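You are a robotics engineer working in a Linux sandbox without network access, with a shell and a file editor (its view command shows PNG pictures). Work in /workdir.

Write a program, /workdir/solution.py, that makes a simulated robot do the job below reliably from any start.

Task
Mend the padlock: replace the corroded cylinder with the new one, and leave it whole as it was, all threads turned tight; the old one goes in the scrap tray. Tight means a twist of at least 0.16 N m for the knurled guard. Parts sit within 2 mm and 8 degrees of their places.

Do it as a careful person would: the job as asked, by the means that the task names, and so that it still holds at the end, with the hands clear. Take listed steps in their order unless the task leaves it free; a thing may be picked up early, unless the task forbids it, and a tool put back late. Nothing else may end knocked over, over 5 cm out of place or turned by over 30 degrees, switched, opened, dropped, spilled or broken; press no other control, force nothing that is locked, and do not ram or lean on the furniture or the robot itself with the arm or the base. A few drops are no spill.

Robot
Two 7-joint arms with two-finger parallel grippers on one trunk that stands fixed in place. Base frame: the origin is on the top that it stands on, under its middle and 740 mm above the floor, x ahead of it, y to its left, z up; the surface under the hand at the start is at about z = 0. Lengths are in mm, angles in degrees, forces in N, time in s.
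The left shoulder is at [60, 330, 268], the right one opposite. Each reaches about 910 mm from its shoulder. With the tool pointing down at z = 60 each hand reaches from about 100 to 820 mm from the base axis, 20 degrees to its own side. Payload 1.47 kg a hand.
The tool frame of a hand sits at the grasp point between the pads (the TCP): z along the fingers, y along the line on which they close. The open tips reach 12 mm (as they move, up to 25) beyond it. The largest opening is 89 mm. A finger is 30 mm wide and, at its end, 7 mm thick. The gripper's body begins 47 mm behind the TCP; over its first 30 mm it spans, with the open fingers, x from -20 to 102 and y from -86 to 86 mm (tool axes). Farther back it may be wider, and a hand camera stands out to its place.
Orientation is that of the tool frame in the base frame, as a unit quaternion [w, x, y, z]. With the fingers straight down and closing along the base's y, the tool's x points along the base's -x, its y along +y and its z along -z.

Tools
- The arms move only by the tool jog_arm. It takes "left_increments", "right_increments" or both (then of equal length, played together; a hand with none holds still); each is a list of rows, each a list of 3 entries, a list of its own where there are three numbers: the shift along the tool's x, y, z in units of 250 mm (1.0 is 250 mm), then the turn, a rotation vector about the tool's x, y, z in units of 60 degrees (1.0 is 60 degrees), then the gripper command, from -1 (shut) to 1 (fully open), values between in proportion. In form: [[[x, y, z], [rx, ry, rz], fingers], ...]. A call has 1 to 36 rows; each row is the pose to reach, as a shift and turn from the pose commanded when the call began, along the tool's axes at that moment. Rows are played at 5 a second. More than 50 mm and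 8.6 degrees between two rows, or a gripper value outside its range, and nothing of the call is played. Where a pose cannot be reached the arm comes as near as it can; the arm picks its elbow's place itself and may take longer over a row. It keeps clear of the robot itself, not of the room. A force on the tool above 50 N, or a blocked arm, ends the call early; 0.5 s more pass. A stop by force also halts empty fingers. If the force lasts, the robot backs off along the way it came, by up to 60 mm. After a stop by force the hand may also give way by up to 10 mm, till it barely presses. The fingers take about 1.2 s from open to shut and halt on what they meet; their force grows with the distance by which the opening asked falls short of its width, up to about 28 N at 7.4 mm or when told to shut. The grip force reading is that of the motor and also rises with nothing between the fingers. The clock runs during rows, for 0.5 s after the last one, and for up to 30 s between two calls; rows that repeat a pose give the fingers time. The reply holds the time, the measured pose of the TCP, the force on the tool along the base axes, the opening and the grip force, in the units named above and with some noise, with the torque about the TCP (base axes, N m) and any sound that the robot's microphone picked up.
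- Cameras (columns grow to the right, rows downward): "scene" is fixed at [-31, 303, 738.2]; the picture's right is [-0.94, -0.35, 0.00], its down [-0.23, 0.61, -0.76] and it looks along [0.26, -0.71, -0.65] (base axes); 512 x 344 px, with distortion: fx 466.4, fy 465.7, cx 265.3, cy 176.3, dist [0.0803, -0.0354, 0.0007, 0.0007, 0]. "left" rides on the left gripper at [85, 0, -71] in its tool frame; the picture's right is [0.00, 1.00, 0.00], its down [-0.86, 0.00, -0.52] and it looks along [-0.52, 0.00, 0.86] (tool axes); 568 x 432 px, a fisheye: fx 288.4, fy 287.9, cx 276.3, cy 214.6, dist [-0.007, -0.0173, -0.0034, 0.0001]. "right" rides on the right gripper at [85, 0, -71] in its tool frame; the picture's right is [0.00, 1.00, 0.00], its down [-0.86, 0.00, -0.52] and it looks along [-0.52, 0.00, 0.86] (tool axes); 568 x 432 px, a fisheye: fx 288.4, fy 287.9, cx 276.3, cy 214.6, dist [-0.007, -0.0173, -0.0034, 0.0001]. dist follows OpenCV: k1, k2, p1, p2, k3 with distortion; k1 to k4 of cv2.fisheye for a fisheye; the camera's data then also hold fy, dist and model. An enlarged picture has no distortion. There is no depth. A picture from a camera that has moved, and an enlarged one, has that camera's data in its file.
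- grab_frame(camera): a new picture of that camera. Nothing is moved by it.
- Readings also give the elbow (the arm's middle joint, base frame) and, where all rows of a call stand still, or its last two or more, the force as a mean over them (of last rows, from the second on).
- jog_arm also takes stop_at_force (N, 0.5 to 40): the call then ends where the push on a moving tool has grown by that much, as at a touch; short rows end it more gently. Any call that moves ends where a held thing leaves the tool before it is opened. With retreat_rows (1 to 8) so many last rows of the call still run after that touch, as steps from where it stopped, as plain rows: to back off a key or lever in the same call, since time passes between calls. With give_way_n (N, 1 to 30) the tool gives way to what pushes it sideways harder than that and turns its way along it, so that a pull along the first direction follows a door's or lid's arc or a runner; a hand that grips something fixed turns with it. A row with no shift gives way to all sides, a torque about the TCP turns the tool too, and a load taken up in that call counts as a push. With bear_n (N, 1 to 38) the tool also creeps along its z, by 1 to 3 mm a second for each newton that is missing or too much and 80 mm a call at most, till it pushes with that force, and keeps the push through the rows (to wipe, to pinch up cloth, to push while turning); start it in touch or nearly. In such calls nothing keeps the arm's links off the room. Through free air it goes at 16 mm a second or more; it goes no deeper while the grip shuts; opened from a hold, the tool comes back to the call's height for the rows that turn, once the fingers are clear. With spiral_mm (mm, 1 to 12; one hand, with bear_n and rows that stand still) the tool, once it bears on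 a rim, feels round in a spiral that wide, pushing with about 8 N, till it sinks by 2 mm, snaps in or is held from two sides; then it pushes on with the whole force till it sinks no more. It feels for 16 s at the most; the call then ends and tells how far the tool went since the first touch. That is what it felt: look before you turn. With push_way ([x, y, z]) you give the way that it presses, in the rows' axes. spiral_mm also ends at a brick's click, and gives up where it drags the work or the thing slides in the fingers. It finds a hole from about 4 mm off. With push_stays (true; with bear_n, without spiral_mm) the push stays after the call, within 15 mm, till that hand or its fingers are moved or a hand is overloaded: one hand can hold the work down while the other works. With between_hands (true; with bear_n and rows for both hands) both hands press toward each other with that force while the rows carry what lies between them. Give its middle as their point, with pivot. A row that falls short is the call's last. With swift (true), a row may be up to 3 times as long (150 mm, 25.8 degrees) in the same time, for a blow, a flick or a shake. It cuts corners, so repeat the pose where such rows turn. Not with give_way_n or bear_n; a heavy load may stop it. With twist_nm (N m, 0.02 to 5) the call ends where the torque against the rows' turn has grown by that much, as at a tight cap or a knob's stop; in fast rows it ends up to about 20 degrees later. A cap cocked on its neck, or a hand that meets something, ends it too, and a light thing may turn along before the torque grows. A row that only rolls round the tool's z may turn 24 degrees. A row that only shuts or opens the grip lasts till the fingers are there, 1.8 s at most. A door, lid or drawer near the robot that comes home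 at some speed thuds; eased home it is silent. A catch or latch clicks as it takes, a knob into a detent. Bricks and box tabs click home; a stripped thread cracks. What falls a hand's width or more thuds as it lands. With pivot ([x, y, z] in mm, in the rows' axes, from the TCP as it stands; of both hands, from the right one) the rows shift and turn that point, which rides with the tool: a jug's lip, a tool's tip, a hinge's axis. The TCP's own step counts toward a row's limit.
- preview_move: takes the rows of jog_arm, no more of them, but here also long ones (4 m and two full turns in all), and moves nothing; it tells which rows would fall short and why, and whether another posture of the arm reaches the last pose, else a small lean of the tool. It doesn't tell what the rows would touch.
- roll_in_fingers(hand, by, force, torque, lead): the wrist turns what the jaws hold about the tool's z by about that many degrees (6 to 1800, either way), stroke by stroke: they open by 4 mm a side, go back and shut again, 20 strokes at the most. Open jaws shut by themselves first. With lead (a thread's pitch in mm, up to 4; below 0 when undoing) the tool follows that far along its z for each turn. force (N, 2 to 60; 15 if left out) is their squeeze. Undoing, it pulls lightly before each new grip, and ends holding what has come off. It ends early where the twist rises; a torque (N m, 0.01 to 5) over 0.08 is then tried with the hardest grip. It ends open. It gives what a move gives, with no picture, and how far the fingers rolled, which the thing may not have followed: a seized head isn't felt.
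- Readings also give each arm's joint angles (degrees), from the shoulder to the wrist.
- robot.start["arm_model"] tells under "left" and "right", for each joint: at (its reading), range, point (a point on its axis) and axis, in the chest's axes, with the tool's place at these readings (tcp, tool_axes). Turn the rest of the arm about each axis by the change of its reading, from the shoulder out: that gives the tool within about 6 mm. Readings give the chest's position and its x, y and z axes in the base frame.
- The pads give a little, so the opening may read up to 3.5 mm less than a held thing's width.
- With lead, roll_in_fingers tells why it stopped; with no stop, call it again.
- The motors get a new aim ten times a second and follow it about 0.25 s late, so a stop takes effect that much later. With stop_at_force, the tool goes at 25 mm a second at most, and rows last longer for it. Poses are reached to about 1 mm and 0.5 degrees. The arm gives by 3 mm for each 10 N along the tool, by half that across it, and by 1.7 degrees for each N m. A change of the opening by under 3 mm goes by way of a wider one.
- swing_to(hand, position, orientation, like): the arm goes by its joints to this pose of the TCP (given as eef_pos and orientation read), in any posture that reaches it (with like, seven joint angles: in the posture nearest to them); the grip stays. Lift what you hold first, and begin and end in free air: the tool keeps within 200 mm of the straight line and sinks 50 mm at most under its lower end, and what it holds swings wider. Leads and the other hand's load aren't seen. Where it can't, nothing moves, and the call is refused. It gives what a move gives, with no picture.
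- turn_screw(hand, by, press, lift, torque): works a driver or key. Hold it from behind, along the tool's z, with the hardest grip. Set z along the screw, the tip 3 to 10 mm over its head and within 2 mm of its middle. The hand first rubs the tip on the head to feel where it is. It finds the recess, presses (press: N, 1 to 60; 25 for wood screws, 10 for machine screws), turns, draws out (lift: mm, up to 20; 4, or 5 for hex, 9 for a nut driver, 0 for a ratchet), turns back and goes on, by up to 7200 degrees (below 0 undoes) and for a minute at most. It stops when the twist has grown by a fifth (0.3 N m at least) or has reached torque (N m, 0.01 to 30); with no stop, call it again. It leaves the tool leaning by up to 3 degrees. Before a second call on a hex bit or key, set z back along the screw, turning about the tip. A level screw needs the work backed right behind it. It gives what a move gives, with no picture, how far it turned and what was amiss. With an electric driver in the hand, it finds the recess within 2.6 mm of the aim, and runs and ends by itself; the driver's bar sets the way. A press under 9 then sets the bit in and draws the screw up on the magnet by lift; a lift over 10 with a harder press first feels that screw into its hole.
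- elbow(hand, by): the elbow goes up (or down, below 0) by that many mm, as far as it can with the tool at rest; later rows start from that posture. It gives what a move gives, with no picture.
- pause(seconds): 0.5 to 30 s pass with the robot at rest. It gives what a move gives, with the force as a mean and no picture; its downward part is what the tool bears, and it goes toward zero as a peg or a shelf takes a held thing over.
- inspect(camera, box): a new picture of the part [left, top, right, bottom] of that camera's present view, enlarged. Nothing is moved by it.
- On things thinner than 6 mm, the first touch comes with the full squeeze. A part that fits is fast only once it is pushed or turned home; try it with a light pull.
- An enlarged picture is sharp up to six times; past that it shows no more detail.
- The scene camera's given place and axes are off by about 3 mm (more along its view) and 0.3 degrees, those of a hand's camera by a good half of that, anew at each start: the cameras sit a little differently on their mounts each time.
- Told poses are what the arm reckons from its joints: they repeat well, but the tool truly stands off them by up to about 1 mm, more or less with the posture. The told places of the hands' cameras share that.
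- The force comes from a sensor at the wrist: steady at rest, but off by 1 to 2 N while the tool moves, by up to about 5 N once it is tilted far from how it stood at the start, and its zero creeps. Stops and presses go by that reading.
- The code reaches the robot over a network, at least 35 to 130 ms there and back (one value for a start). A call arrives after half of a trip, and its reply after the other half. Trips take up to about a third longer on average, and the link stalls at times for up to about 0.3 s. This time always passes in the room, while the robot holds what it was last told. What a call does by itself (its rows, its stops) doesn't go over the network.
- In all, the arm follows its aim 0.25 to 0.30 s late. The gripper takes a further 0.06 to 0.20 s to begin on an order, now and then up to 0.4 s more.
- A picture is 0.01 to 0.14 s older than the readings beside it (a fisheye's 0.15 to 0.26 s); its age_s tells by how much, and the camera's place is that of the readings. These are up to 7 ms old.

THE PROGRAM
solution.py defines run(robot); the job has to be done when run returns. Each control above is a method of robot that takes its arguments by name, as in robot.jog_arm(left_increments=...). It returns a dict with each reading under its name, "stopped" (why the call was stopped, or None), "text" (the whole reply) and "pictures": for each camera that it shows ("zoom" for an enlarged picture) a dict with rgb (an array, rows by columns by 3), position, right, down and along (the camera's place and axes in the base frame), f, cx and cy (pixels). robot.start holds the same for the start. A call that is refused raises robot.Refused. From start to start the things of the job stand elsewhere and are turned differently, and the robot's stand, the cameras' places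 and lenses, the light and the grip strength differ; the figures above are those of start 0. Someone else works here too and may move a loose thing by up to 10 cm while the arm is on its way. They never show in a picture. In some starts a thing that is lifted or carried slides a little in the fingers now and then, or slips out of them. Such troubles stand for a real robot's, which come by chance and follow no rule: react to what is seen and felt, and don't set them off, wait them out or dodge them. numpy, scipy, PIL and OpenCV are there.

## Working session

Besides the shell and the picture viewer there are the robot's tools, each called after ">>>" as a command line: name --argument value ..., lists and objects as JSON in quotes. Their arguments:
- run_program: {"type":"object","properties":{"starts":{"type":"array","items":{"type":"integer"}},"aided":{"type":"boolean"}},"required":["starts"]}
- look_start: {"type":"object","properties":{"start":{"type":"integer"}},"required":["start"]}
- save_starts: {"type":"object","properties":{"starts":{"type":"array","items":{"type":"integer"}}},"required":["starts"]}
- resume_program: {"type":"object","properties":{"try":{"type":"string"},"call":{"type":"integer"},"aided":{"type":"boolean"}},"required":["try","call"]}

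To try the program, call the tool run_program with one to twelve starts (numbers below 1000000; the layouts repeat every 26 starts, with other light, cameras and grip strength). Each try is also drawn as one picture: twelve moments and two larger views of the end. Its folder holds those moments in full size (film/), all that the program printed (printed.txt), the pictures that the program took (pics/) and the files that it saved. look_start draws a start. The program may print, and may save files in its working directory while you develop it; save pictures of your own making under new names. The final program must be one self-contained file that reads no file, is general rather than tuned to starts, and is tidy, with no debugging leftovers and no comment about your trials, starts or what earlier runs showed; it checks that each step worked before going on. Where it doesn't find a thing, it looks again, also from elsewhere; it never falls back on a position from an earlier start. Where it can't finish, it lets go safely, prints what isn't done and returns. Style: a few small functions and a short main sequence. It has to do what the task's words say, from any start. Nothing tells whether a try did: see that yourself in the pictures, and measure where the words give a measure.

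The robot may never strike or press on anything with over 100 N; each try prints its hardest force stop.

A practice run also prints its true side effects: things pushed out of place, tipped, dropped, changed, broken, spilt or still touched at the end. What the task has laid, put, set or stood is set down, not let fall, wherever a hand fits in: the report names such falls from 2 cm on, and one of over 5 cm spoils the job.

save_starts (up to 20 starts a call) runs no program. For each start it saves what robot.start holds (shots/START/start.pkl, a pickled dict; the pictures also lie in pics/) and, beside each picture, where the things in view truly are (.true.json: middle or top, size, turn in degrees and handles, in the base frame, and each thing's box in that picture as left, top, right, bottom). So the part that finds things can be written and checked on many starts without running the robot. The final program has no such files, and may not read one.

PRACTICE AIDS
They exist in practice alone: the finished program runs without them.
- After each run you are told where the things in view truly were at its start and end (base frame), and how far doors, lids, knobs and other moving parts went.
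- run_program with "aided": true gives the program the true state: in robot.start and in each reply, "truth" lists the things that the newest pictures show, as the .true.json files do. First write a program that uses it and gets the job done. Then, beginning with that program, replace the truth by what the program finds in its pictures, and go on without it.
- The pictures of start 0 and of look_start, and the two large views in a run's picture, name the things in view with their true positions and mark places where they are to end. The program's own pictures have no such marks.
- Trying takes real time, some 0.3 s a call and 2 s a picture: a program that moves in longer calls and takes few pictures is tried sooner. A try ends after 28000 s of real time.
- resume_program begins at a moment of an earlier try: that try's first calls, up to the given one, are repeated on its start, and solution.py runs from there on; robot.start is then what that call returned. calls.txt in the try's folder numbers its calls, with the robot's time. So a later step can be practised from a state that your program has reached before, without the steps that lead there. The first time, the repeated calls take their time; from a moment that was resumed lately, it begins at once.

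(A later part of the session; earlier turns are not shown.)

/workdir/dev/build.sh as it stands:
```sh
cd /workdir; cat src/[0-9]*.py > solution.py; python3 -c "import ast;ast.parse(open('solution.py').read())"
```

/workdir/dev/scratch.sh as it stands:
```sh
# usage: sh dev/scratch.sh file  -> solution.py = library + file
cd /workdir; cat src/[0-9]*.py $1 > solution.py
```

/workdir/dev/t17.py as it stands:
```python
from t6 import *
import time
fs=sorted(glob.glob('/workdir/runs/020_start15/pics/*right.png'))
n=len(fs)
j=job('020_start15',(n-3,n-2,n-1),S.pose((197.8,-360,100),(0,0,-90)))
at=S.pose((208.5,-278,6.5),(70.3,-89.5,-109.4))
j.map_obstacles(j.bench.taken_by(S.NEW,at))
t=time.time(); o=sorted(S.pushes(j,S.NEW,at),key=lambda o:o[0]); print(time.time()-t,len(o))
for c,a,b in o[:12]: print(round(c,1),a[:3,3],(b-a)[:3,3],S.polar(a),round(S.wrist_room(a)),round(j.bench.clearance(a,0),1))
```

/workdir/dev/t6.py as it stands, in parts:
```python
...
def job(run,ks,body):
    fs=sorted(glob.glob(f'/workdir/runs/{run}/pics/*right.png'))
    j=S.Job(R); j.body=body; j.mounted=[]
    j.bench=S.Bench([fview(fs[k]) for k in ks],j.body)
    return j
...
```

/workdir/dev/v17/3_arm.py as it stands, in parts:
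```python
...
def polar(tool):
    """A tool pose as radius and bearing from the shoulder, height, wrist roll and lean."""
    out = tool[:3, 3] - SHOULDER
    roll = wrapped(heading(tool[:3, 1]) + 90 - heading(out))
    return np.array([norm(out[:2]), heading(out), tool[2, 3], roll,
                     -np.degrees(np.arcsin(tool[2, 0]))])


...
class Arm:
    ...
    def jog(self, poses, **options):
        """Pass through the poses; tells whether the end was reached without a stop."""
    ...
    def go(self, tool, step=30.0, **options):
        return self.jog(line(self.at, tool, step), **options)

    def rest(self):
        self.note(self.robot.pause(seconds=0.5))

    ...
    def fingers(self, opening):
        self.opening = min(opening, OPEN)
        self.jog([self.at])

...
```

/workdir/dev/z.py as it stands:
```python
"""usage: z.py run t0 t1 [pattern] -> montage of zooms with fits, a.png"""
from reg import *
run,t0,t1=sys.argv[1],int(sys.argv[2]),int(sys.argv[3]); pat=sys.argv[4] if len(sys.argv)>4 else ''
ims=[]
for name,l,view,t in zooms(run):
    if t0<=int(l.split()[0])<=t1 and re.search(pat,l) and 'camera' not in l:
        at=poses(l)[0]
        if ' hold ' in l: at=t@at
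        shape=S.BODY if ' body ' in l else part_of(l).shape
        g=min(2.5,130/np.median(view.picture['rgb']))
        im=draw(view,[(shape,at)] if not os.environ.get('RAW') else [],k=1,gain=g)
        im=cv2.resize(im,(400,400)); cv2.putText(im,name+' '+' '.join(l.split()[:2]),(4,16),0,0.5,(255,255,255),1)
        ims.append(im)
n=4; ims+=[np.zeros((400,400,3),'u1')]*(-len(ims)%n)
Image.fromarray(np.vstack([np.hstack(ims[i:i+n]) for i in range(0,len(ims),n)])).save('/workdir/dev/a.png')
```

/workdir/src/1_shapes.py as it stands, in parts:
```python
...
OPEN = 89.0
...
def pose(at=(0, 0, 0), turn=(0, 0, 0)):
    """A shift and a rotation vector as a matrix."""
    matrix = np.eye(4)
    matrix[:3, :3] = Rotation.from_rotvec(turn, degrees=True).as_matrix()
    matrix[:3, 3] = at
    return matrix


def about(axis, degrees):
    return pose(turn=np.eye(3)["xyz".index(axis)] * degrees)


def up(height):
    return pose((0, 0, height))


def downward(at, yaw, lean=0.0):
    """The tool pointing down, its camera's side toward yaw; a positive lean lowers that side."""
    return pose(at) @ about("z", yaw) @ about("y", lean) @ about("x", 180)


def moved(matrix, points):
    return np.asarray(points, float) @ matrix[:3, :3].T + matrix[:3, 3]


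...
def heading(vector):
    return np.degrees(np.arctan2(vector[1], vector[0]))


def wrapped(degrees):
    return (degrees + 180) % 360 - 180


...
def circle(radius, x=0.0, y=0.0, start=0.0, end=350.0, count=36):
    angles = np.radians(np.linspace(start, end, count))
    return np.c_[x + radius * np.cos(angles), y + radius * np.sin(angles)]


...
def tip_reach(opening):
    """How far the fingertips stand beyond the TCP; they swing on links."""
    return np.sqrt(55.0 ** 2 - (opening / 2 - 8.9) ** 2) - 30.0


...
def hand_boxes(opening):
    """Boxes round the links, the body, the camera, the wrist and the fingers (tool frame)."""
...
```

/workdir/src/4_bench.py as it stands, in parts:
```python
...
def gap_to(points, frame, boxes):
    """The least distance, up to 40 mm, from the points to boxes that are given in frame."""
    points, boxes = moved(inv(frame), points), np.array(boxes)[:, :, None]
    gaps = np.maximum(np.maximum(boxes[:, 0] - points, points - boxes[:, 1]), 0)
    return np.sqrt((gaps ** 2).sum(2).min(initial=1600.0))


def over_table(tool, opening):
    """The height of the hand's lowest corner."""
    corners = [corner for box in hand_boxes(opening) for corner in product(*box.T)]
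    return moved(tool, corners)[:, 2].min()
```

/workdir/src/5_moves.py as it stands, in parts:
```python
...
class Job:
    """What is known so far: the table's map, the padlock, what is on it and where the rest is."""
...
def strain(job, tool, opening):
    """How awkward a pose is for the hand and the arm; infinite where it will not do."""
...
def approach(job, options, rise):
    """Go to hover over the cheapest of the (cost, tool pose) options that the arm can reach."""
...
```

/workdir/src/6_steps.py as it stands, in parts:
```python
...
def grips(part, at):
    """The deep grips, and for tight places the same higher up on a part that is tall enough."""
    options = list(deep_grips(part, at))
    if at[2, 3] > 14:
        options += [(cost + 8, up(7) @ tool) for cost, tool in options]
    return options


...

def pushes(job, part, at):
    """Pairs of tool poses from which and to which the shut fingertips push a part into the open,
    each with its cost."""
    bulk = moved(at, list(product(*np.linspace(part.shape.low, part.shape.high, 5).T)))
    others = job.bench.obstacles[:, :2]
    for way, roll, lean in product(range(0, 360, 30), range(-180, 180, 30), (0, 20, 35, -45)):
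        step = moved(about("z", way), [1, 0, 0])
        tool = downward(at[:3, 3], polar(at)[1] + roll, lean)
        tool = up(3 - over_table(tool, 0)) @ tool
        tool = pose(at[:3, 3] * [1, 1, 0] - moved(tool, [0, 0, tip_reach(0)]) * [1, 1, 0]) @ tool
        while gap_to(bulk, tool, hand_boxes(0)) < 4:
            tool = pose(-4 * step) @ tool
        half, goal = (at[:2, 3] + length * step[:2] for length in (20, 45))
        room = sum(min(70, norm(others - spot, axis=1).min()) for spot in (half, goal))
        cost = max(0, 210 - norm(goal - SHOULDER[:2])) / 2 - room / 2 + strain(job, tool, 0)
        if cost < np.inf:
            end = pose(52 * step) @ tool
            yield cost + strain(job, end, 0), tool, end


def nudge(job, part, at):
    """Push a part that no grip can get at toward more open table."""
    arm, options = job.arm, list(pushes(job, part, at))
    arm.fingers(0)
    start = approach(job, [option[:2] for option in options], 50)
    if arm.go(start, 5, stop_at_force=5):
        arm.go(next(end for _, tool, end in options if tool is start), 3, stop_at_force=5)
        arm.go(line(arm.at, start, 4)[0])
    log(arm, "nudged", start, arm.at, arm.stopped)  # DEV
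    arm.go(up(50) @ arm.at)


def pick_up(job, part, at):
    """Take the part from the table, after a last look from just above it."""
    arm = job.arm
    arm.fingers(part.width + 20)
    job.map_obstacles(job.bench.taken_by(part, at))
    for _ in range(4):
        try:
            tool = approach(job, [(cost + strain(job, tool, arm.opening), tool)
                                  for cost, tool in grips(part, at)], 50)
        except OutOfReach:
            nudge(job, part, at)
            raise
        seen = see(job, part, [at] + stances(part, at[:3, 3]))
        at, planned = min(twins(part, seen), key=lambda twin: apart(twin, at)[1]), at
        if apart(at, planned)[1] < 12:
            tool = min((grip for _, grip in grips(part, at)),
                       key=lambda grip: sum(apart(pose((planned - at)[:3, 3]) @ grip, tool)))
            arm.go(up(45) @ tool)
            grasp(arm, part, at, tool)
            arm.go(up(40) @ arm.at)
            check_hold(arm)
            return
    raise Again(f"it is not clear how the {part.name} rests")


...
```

```bash
cd /workdir && cut -c1-160 runs/021_start15/log.txt
```

```text
414 camera [ 2.9 -0.8 -4.7] 1.0
427 option 6 0 [ 249.4 -265.6  280. ][-0.  -0.  18.8]v [200.   18.8 280.    0.   -0. ] 287.15 True
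431 see new cylinder [ 209.4 -278.6    6.5][-27.5  96.8 -79. ] 0.82 156 flipped 0.99 104
431 option 4 6.83 [ 258.1 -313.6  136.5][ -0.    0.  -35.8]v [198.8   4.7 136.5 -40.5  -0. ] 168.59 True
437 see new cylinder [ 208.6 -278.1    6.4][-27.3  96.9 -79.2] 0.66 155 flipped 1.0 103
439 option 1 38.38 [ 194.5 -268.    28.5][135.3 -43.9  78.1] [148.1  24.8  28.5 -60.7 -60. ] 152.77 False
446 option 44 -25.2 [ 175.1 -264.4   31.5][-24.2  29.2  76.6]v [132.5  29.7  31.5  49.6  35. ] 184.51 True
459 nudged [ 175.1 -264.4   31.5][-24.2  29.2  76.6]v [ 222.5 -264.6   31. ][-24.2  29.1  76.9]v None
460 TROUBLE there is no pose that the arm can reach
475 option 6 0 [ 254.7 -284.4  280. ][-0.  -0.  13.2]v [200.   13.2 280.    0.   -0. ] 287.15 True
480 see new cylinder [ 246.  -286.3    6.5][-21.6 100.  -84.2] 0.88 156 flipped 0.94 103
480 option 7 6.82 [ 289.8 -327.3  136.5][ -0.    0.  -43.1]v [229.8   0.7 136.5 -43.8  -0. ] 192.3 True
486 see new cylinder [ 245.3 -285.4    6.4][-21.4 100.1 -84.4] 0.66 155 flipped 0.99 103
495 option 51 -36.33 [ 216.4 -259.3   30.9][-12.8  17.2  72.8]v [171.6  24.3  30.9  49.3  20. ] 163.67 True
508 nudged [ 216.4 -259.3   30.9][-12.8  17.2  72.8]v [ 258.3 -283.6   31.4][-13.   17.3  72.6]v None
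509 TROUBLE there is no pose that the arm can reach
524 option 6 0 [ 258.7 -307.7  280. ][-0.  -0.   6.4]v [200.    6.4 280.    0.   -0. ] 287.15 True
529 see new cylinder [ 280.3 -304.2    8.3][92.5 19.  53. ] 0.82 154 flipped 0.85 102
529 option 7 6.91 [ 323.3 -346.1  138.3][ -0.    0.  -44.2]v [263.8  -3.5 138.3 -40.7  -0. ] 221.41 True
534 see new cylinder [ 279.8 -303.4    6.4][-20.5 100.7 -85.2] 0.66 155 flipped 0.99 103
536 option 2 57.75 [ 283.3 -307.    31. ][ 17.7  -7.3 134.5]v [224.5   5.9  31.  129.6 -15. ] 195.96 True
545 see new cylinder [ 281.  -304.     6.6][-20.7 100.6 -85. ] 0.9 103 flipped 0.79 155
552 grasp new cylinder [ 284.5 -307.4   31.2][ 17.6  -7.  134.5]v 19.7 19.79 [0.2 0.2 0.3] 27.6
554 hold new cylinder [-1.2  0.1 24.4][-74.2  50.2 -93.2] change [-0.3  0.7  0.2][-2.4 -0.4 -0.2] 0.81 19.7
554 option 365 64.16 [ 230.4 -207.4   30.6][ 13.8  -6.9 126.3]v [209.9  35.8  30.6  91.1 -12.5] 141.93 True
566 hold new cylinder [-1.4  0.2 24.8][-71.2  48.9 -95.6] change [ 0.1 -0.4 -0.1][ 2.5  2.  -0.3] 0.82 19.7
571 hold new cylinder [-1.8  0.1 24.8][-72.7  49.6 -94.8] change [ 0.2 -0.1 -0.4][-1.3 -0.7 -0.1] 0.82 19.7
571 set down new cylinder [ 228.9 -203.8    6.9][  60.  -102.6 -120.7] True 0.03
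587 option 6 0 [ 220.8 -211.1  280. ][-0.  -0.  36.5]v [200.   36.5 280.    0.   -0. ] 287.15 True
593 see new cylinder [ 230.8 -201.5    9.8][ 97.7 -26.   80.3] 1.0 84 flipped 1.0 84
593 option 7 8.42 [ 267.4 -249.   139.8][ -0.    0.  -52.4]v [222.7  21.3 139.8 -73.7  -0. ] 188.77 True
599 see new cylinder [ 227.3 -203.     6.4][-13.4 103.9 -91. ] 0.66 155 flipped 0.99 103
601 option 19 17.09 [ 220.2 -193.8   32.1][-33.1  16.5 123.7]v [210.3  40.4  32.1  86.8  30. ] 176.66 True
609 see new cylinder [ 228.2 -203.1    6.7][-13.5 104.  -90.8] 0.99 103 flipped 0.85 155
617 grasp new cylinder [ 221.3 -193.2   32. ][-33.6  16.5 123.8]v 19.7 19.79 [0.6 0.1 0.2] 28.0
620 hold new cylinder [ 1.9 -0.  27.9][-111.3   72.9  -62.7] change [ 0.1  0.1 -0.5][ 0.6 -1.2 -0.5] 0.89 19.7
620 option 223 -8.54 [ 179.5 -113.2   29.6][-150.3  -15.8  -86.2] [247.5  61.1  29.6 -49.1 -59.7] 149.02 False
620 option 223 -8.5 [ 156.  -115.2   29.6][-147.8  -21.6  -84.8] [235.3  65.9  29.6 -49.3 -59.7] 143.9 False
620 option 223 -8.36 [ 132.7 -117.2   29.6][-144.9  -27.7  -83.1] [224.8  71.1  29.6 -49.5 -59.7] 140.08 False
620 option 223 -8.22 [ 132.3 -140.2   29.6][-146.4  -24.7  -83.9] [203.1  69.1  29.6 -50.  -59.7] 133.94 False
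620 option 223 -8.16 [ 133.4 -121.1   29.6][142.3 -32.7  81.6] [221.5  70.6  29.6 -96.5 -59.7] 277.07 False
620 option 223 -7.6 [ 109.7 -119.4   29.6][-141.5  -34.   -81.2] [216.4  76.7  29.6 -49.7 -59.7] 137.39 False
620 option 223 -7.43 [179.7 -90.4  29.6][-148.9  -19.1  -85.4] [267.9  63.5  29.6 -48.8 -59.7] 158.96 False
620 option 223 -7.4 [156.3 -92.2  29.6][-146.4  -24.5  -84. ] [256.6  68.   29.6 -49.  -59.7] 153.24 False
620 option 223 -7.27 [133.  -94.1  29.6][-143.6  -30.1  -82.4] [247.   72.8  29.6 -49.1 -59.7] 148.78 False
620 option 223 -7.05 [110.  -96.   29.6][-140.4  -35.9  -80.6] [239.2  77.9  29.6 -49.2 -59.7] 145.48 False
620 option 223 -6.91 [  86.9 -121.6   29.6][-137.7  -40.5  -79. ] [210.1  82.6  29.6 -49.8 -59.7] 135.65 False
620 option 223 -6.74 [ 87.2 -98.   29.6][-136.9  -41.8  -78.5] [233.6  83.3  29.6 -49.4 -59.7] 143.24 False
620 option 223 -5.09 [ 155.6 -138.    29.6][-149.4  -18.1  -85.7] [214.5  63.5  29.6 -49.7 -59.7] 136.85 False
620 option 223 -4.65 [ 158.5 -119.    29.6][138.8 -38.8  79.6] [232.9  65.   29.6 -96.2 -59.7] 284.07 False
620 option 223 -3.39 [ 203.2 -111.4   29.6][-152.5  -10.5  -87.5] [261.3  56.8  29.6 -48.9 -59.7] 155.55 False
620 option 223 -2.18 [156.6 -69.   29.6][-145.2  -27.   -83.3] [278.3  69.7  29.6 -48.7 -59.7] 164.64 True
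644 hold new cylinder [ 1.6 -0.  27.8][-111.3   72.9  -62.6] change [-0.1  0.3 -0.2][-0.  -0.1  0. ] 0.91 19.7
650 hold new cylinder [ 1.8 -0.  27.5][-111.3   73.   -62.6] change [-0.   0.1  0.3][-0.1  0.1 -0. ] 0.95 19.7
650 set down new cylinder [180.1 -60.1  17.1][ 1.1 -0.3 87.9] True -0.08
666 option 6 0 [169.8 -86.1 280. ][-0.  -0.  65.8]v [267.4  65.8 280.    0.   -0. ] 322.07 True
674 see new cylinder [181.3 -59.9  17. ][-0.1 -0.  87.9] 0.9 154 flipped 0.91 102
676 option 199 3.35 [181.3 -59.9  40.9][ -0.1   0.1 177.9]v [296.1  65.8  40.9 112.1   0.1] 221.06 True
684 see new cylinder [181.2 -59.1  16.9][-0.1 -0.  88.4] 0.95 153 flipped 1.0 101
692 grasp new cylinder [181.1 -59.4  41.2][ -0.7   0.4 177.9]v 20.0 19.96 [0.4 0.2 0.3] 27.6
694 hold new cylinder [-0.1  0.2 23.8][ 0.3  0.3 89.7]v change [ 0.2 -0.2  0.5][-0.   0.1 -0.1] 0.85 20.0
703 body [ 197.5 -360.1   99.5][  0.1  -0.  -89.4] 0.73 282
704 hold new cylinder [-0.5  0.2 24.2][ 0.6  0.7 90.6]v change [ 0.  -0.4 -0.5][ 0.5 -0.  -0.9] 0.88 20.0
708 hold new cylinder [ 0.2  0.2 23.5][ 0.3  0.3 90.4]v change [-0.   0.7  0.7][-0.5  0.1  0.3] 0.91 20.0
712 mount new cylinder [ 0.2 -0.2  6.8] [0.4 0.1 0.5]
722 pressed new cylinder 0.12 [0.5 0.3 0.7]
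727 see new cylinder [ 197.4 -360.7  103. ][  0.1   0.  -89.8] 0.94 108 flipped 0.98 56
```

View /workdir/runs/021_start15/film.png

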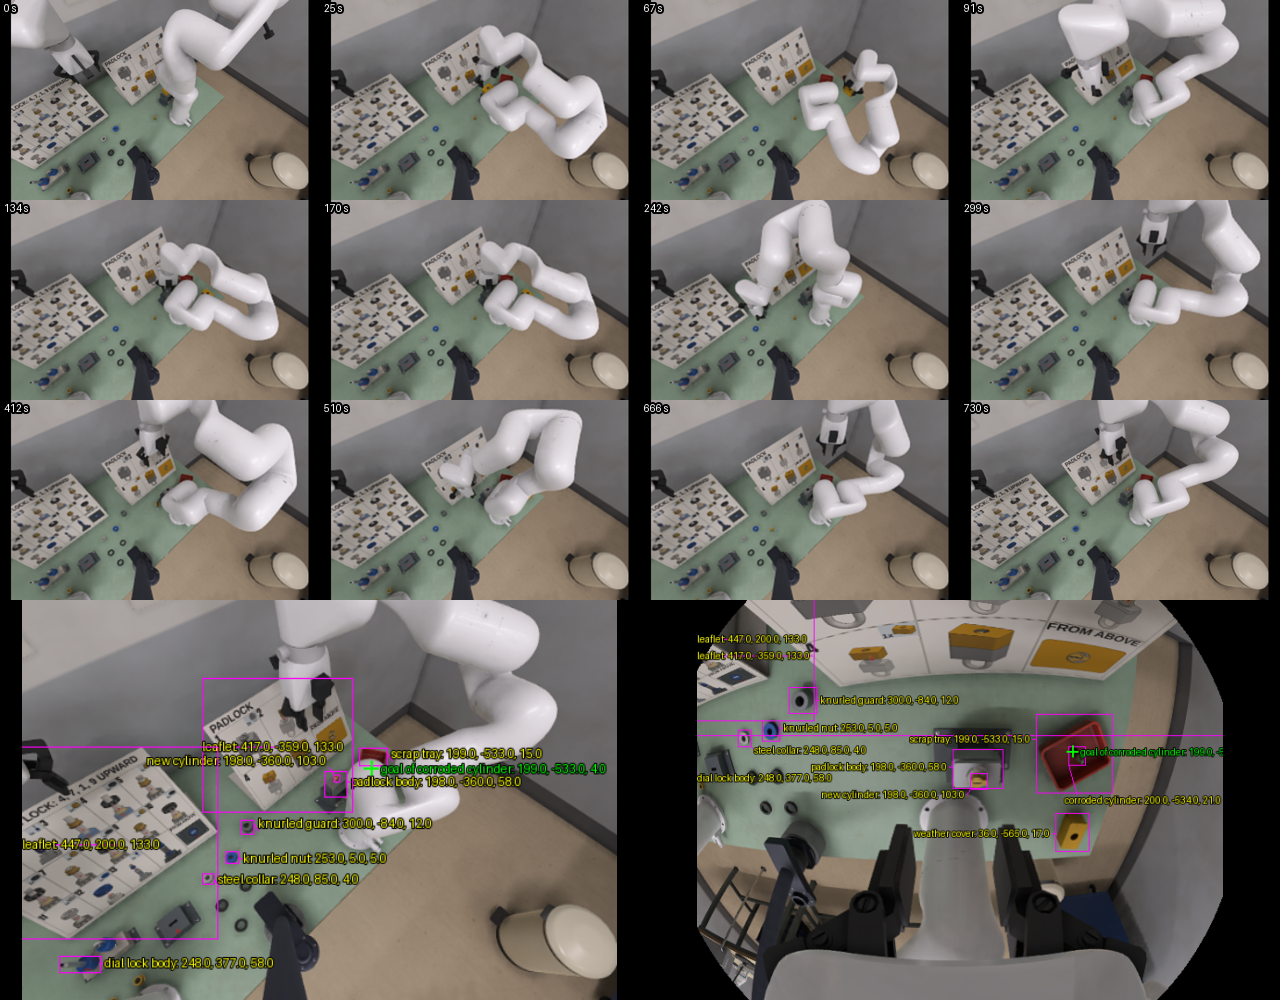

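```bash
cd /workdir && python3 - <<'E'
p='src/6_steps.py'; s=open(p).read()
old=s[s.index('def pushes('):s.index('def nudge(')]
new='''def priced_grips(job, part, at):
    opening = min(part.width + 20, OPEN)
    return [(cost + strain(job, tool, opening), tool) for cost, tool in grips(part, at)]


def pushes(job, part, at):
    """Tool poses from which and to which the shut fingertips push a part, each pair with its
    cost: least where the part ends in the open and can be gripped."""
    bulk = moved(at, list(product(*np.linspace(part.shape.low, part.shape.high, 5).T)))
    for way in np.c_[circle(1, end=330, count=12), np.zeros(12)]:
        goal = pose(42 * way) @ at
        room = norm(job.bench.obstacles[:, :2] - goal[:2, 3], axis=1).min()
        cost = min(90, *(price for price, _ in priced_grips(job, part, goal))) - min(room, 70)
        for roll, lean in product(range(-180, 180, 30), (0, 20, 35, -45)):
            tool = downward(at[:3, 3], polar(at)[1] + roll, lean) @ up(-tip_reach(0))
            tool = up(3 - over_table(tool, 0)) @ tool
            while gap_to(bulk, tool, hand_boxes(0)) < 4:
                tool = pose(-4 * way) @ tool
            end = pose(52 * way) @ tool
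            yield cost + strain(job, tool, 0) + strain(job, end, 0), tool, end


'''
s=s.replace(old,new)
s=s.replace('''            tool = approach(job, [(cost + strain(job, tool, arm.opening), tool)
                                  for cost, tool in grips(part, at)], 50)
''','''            tool = approach(job, priced_grips(job, part, at), 50)
''')
open(p,'w').write(s)
E
sh dev/build.sh; cd dev; python3 t17.py; sed -i 's/208.5,-278,6.5/245.3,-285.4,6.5/' t17.py; cd ..; grep "tighten" runs/020_start11/log.txt; awk '$2>=672 && $2<=692' runs/020_start11/calls.txt | tail -22 | tr '\n' ';'
```

```text
8.99816370010376 576
-13.3 [ 176.4 -284.3   31.5] [45. 26.  0.] [125.1  21.4  31.5  57.9  35. ] 169 6.4
-13.0 [ 171.7 -279.8   30.8] [45. 26.  0.] [122.4  24.2  30.8 -94.9 -45. ] 162 8.8
-9.1 [ 172.7 -282.9   31.5] [45. 26.  0.] [122.2  22.7  31.5  86.6  35. ] 125 7.6
-8.7 [ 177.  -281.1   30.8] [45. 26.  0.] [ 126.8   22.7   30.8 -123.4  -45. ] 210 7.9
-3.2 [ 247.9 -287.8   30.8] [-45.  26.   0.] [192.5  12.7  30.8 -83.4 -45. ] 180 15.3
0.7 [ 245.5 -288.9   31.5] [-45.  26.   0.] [190.   12.5  31.5  96.8  35. ] 152 12.8
2.3 [ 242.3 -282.3   31.5] [-45.  26.   0.] [188.4  14.7  31.5  64.6  35. ] 213 9.5
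3.0 [ 175.1 -264.3   31.5] [52.  0.  0.] [132.5  29.7  31.5  49.6  35. ] 185 18.4
5.5 [ 242.9 -279.1   30.8] [-45.  26.   0.] [ 189.8   15.5   30.8 -116.2  -45. ] 250 11.7
6.0 [ 171.9 -264.9   31.5] [52.  0.  0.] [129.5  30.2  31.5  79.1  35. ] 142 17.8
7.3 [ 241.6 -287.7   30.9] [-45.  26.   0.] [186.5  13.1  30.9  36.2  20. ] 188 5.3
7.4 [ 170.8 -261.8   30.8] [52.  0.  0.] [ 130.1   31.6   30.8 -102.3  -45. ] 180 21.7
674 tighten [ 197.3 -259.9  130. ][-0.3 -0.  12.3]v [-0.5 -0.3  0.5] [ 0  0 11 17 19 18 17 19 21 23 20 25 22 22 19 11 15 24 27 29]
435 673.1 s jog_arm;436 674.3 s jog_arm;437 675.6 s jog_arm;438 676.6 s jog_arm;439 676.8 s preview_move;440 679.6 s jog_arm;441 680.8 s pause;442 680.9 s grab_frame;443 681.1 s preview_move;444 684.3 s jog_arm;445 685.4 s pause;446 685.5 s grab_frame;447 685.7 s preview_move;448 688.7 s jog_arm;449 689.9 s pause;450 690.0 s grab_frame;451 690.5 s preview_move;
```

```bash
cd /workdir && grep -h tighten runs/020_*/log.txt | sed 's/.*v //' ; cat > dev/s3.py <<'E'
def run(robot):
    job = Job(robot); arm = job.arm
    arm.opening = 44
    arm.go(up(-45) @ arm.at, 5, stop_at_force=8)
    def mean():
        out = []
        for _ in range(4):
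            arm.rest(); out.append(arm.twist)
        return np.mean(out)
    zero = mean()
    print(arm.reply["text"][:900])
    arm.fingers(0)
    start = heading(arm.at[:3, 0])
    for sign, n in ((-1, 45), (1, 50)):
        out = []
        for k in range(n):
            arm.jog([arm.at @ about("z", sign * 0.7)] * 3)
            out.append(f"{wrapped(start - heading(arm.at[:3, 0])):.1f}:{100 * (mean() - zero):.0f}")
        print(*out)
    arm.fingers(44)
E
sh dev/scratch.sh dev/s3.py
```

```text
[0.6 0.1 0.7] [ 0  0 12 10 15 13 16 18 18 19 16 22 20 22 25 22 25 22 28]
[ 0.6 -1.2  1.3] [ 0  0  9 11 11 13 13 12 14 17 16 18 20 20 23 25 24 22 23 28 27]
[-0.5 -0.3  0.5] [ 0  0 11 17 19 18 17 19 21 23 20 25 22 22 19 11 15 24 27 29]
[-0.3 -1.3  0.7] [ 0  0 10 11  9 12 11 14 14 16 19 17 19 20 23 22 25 25 28]
[-0.3 -0.5  0.6] [ 0  0 11 10 12 13 14 15 15 18 18 18 19 23 22 20 24 23 27 28]
[ 0.  -0.5  0.3] [ 0  0  8 11 10 13 13 13 16 16 19 20 20 21 22 23 23 26 25 27]
[ 0.4 -0.7  0.4] [ 0  0 15 17 16 18 19 18 22 23 24 23 25 26 25]
[-0.5 -0.9  0.7] [ 0  0  9  9 12 10 15 15 17 17 17 19 20 22 19 25 20 25 26 27]
[-0.6 -0.3 -0.2] [ 0  0 10 16 14 15 17 20 21 20 24 20 25 26 28]
[ 0.5 -0.3  0. ] [ 0  0  8 13 15 16 16 17 18 17 23 23 23 24 23 27 24 29]
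[-0.4 -0.4  0.5] [ 0  0 10 12 11 15 15 16 18 19 20 19 22 23 24 24 22 28 28]
```

>>> resume_program --try "020_start11" --call 438

```text
start 11: the program ran to its end; ended at 1236 s after 483 calls; force stops 0; side effects: none; picture: runs/022_start11/film.png
truly, at the start (base frame, mm): new cylinder middle [108.0, -243.0, 17.0], turned 16.0 degrees; knurled guard middle [198.0, -260.0, 112.0], turned -90.0 degrees; weather cover middle [198.0, -260.0, 109.0], turned -90.0 degrees; corroded cylinder middle [198.0, -260.0, 103.0], turned -90.0 degrees; scrap top [254.0, -433.0, 4.0], turned -114.0 degrees; leaflet middle [468.0, -286.0, 133.0], turned -78.0 degrees; scrap tray middle [254.0, -433.0, 15.0], turned -114.0 degrees; knurled nut middle [253.0, 105.0, 5.0], turned -90.0 degrees; padlock body middle [198.0, -260.0, 58.0], turned -90.0 degrees; steel collar middle [248.0, 185.0, 4.0], turned -90.0 degrees; leaflet middle [447.0, 300.0, 133.0], turned -90.0 degrees; number dial middle [158.0, 120.0, 4.0], turned 10.0 degrees
truly, at the end (base frame, mm): new cylinder middle [198.0, -260.0, 103.0], turned -92.0 degrees; knurled guard middle [198.0, -260.0, 112.0], turned -92.0 degrees; weather cover middle [228.0, -84.0, 17.0], turned -34.0 degrees; corroded cylinder middle [255.0, -433.0, 21.0], turned -117.0 degrees; scrap top [254.0, -433.0, 4.0], turned -114.0 degrees; padlock body middle [198.0, -260.0, 58.0], turned -91.0 degrees; scrap tray middle [254.0, -433.0, 15.0], turned -114.0 degrees; leaflet middle [468.0, -286.0, 133.0], turned -78.0 degrees; leaflet middle [447.0, 300.0, 133.0], turned -90.0 degrees; knurled nut middle [253.0, 105.0, 5.0], turned -90.0 degrees; number dial middle [158.0, 120.0, 4.0], turned 10.0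 degrees; number dial middle [83.0, 110.0, 4.0], turned 80.0 degrees; steel collar middle [248.0, 185.0, 4.0], turned -90.0 degrees
time_s: 683.9
left_eef_pos: [330.1, 150.1, 419.3]
left_orientation: [0.001, -0.002, 1.0, 0.002]
left_ft_force: [0.2, -0.8, 0.5]
left_mean force: [0.09, -0.82, 0.56]
left_ft_torque: [0.12, 0.04, 0.01]
left_grip_width: 89.0
left_grasp_force: 0.1
left_joint angles: [55.0, -27.7, -14.4, 110.4, -6.9, 96.6, -138.3]
left_elbow: [18.0, 412.0, 551.1]
right_eef_pos: [197.1, -260.5, 129.3]
right_orientation: [0.003, 0.995, 0.103, 0.001]
right_ft_force: [-0.1, 0.0, 0.0]
right_mean force: [-0.1, 0.06, 0.0]
right_ft_torque: [0.0, -0.01, -0.01]
right_grip_width: 43.5
right_grasp_force: 0.0
right_joint angles: [56.2, -84.3, -32.8, 179.1, -33.0, 85.3, 43.9]
right_elbow: [-75.9, -584.1, 341.1]
chest position: [0.1, -0.0, 268.1]
chest axes: [[1.0, 0.0, 0.0], [0.0, 1.0, 0.0], [0.0, 0.0, 1.0]]
-0.8:-9 -1.4:-11 -1.6:-23 -2.2:-22 -3.1:-23 -3.8:-23 -4.4:-25 -5.3:-21 -5.9:-22 -6.6:-20 -7.3:-21 -7.9:-19 -8.7:-20 -9.4:-17 -10.1:-18 -10.8:-19 -11.5:-16 -12.3:-16 -13.0:-16 -13.8:-14 -14.4:-14 -15.3:-14 -16.2:-8 -16.8:-10 -17.6:-10 -18.2:-10 -18.8:-9 -19.8:-9 -20.2:-8 -21.1:-5 -21.5:-7 -22.4:-5 -23.1:-3 -23.8:-2 -24.4:-4 -25.1:-2 -26.1:-2 -26.5:-3 -27.2:-4 -28.2:-2 -28.6:-3 -29.5:-2 -30.0:-2 -30.6:-4 -31.7:-3
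-31.3:-2 -30.5:0 -29.7:0 -29.0:0 -28.4:2 -27.8:2 -26.8:-0 -26.2:2 -25.6:2 -24.9:2 -24.1:-1 -23.6:-2 -22.6:0 -22.0:2 -21.4:2 -20.3:2 -20.0:3 -19.0:6 -18.6:5 -18.0:4 -17.1:6 -16.6:3 -15.9:4 -15.0:7 -14.5:1 -13.5:4 -13.0:11 -12.1:12 -11.8:12 -10.9:10 -10.1:6 -9.5:8 -8.9:15 -8.0:15 -7.6:14 -6.6:16 -6.2:14 -5.3:11 -4.9:18 -4.1:15 -3.4:16 -2.5:19 -2.0:19 -1.3:20 -0.6:19 0.1:23 0.6:20 1.3:24 2.3:21 2.9:26
```

```bash
cd /workdir; for r in runs/018_* runs/020_*; do echo $r $(grep -A3 "grasp weather" $r/log.txt | grep option | head -0) $(awk '/option/{o=$0} /set down weather/{print o}' $r/log.txt | sed 's/.*\]\[\(.*\)\]v \[\(.*\)\].*/set:\1 polar \2/') $(grep "grasp weather" $r/log.txt | tail -n +2 | sed 's/.*\]\[\(.*\)\]v.*/| pick:\1/'); done; cd dev; RAW=1 python3 z.py 020_start13 0 1000 cover
```

```text
runs/018_start11 set:-0.3 0.6 55.7 polar 298.9 55.7 30.3 0. 0.7
runs/018_start19 set: 0.1 0.3 -27.6 polar 298.6 -27.6 29.7 0. 0.3 | pick: -0.1 -0.1 -27.8
runs/018_start8 set: 0. -0. 61.6 polar 252.9 61.6 30.6 -0. -0. | pick:-0. 0.1 62.
runs/018_start9 set: 0.2 0.5 -47.6 polar 285.3 -47.6 30.6 0. 0.6 | pick: 0.1 -0.4 -47.6
runs/020_start1 set:-0. 0. 64.1 polar 219.8 64.2 30.2 -0. 0. | pick: 0.1 -0.2 64.2
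runs/020_start10 set:-0.4 0.7 58.1 polar 318.4 58.1 30.4 0. 0.8 | pick: 0.6 -0. 58.6
runs/020_start11 set:-0.1 0.1 55.7 polar 298.7 55.7 30.2 -0. 0.1 | pick:-0.1 -0.2 56.7
runs/020_start13 set:-0.3 0.6 54.9 polar 417.6 55. 30.4 -0. 0.6 | pick:-0.6 -0.1 55.3
runs/020_start14 set:-0.1 0.2 59. polar 223.1 14.1 29.2 44.9 0.3 | pick:-0.4 0.5 59.
runs/020_start15 set: 0. 0. -95.9 polar 235.8 -95.8 30.4 -0. 0.
runs/020_start16 set:-0.2 0.5 50.4 polar 226.8 50.4 30.3 -0. 0.5 | pick: 0.1 -0. 50.7
runs/020_start17 set:-0.3 0.4 72. polar 234.1 72.1 31. -0. 0.5 | pick:-0.1 -0.1 72.4
runs/020_start2 set: 0. -0.1 18. polar 252.6 18. 29.6 -0. -0.1 | pick:-0.1 -0.1 17.6
runs/020_start24 set: 0.3 0.4 -84.1 polar 235.4 -84.2 30.5 0. 0.5 | pick: -0.1 -0.1 -83.8
runs/020_start4 set: 0.1 0.5 -20.6 polar 257. -20.6 31.1 0. 0.5 | pick: 0.1 -0.2 -21.2
runs/020_start7 set: 0.2 0.2 -95.9 polar 236. -95.9 30.7 0. 0.2 | pick: -0. 0. -95.9
```

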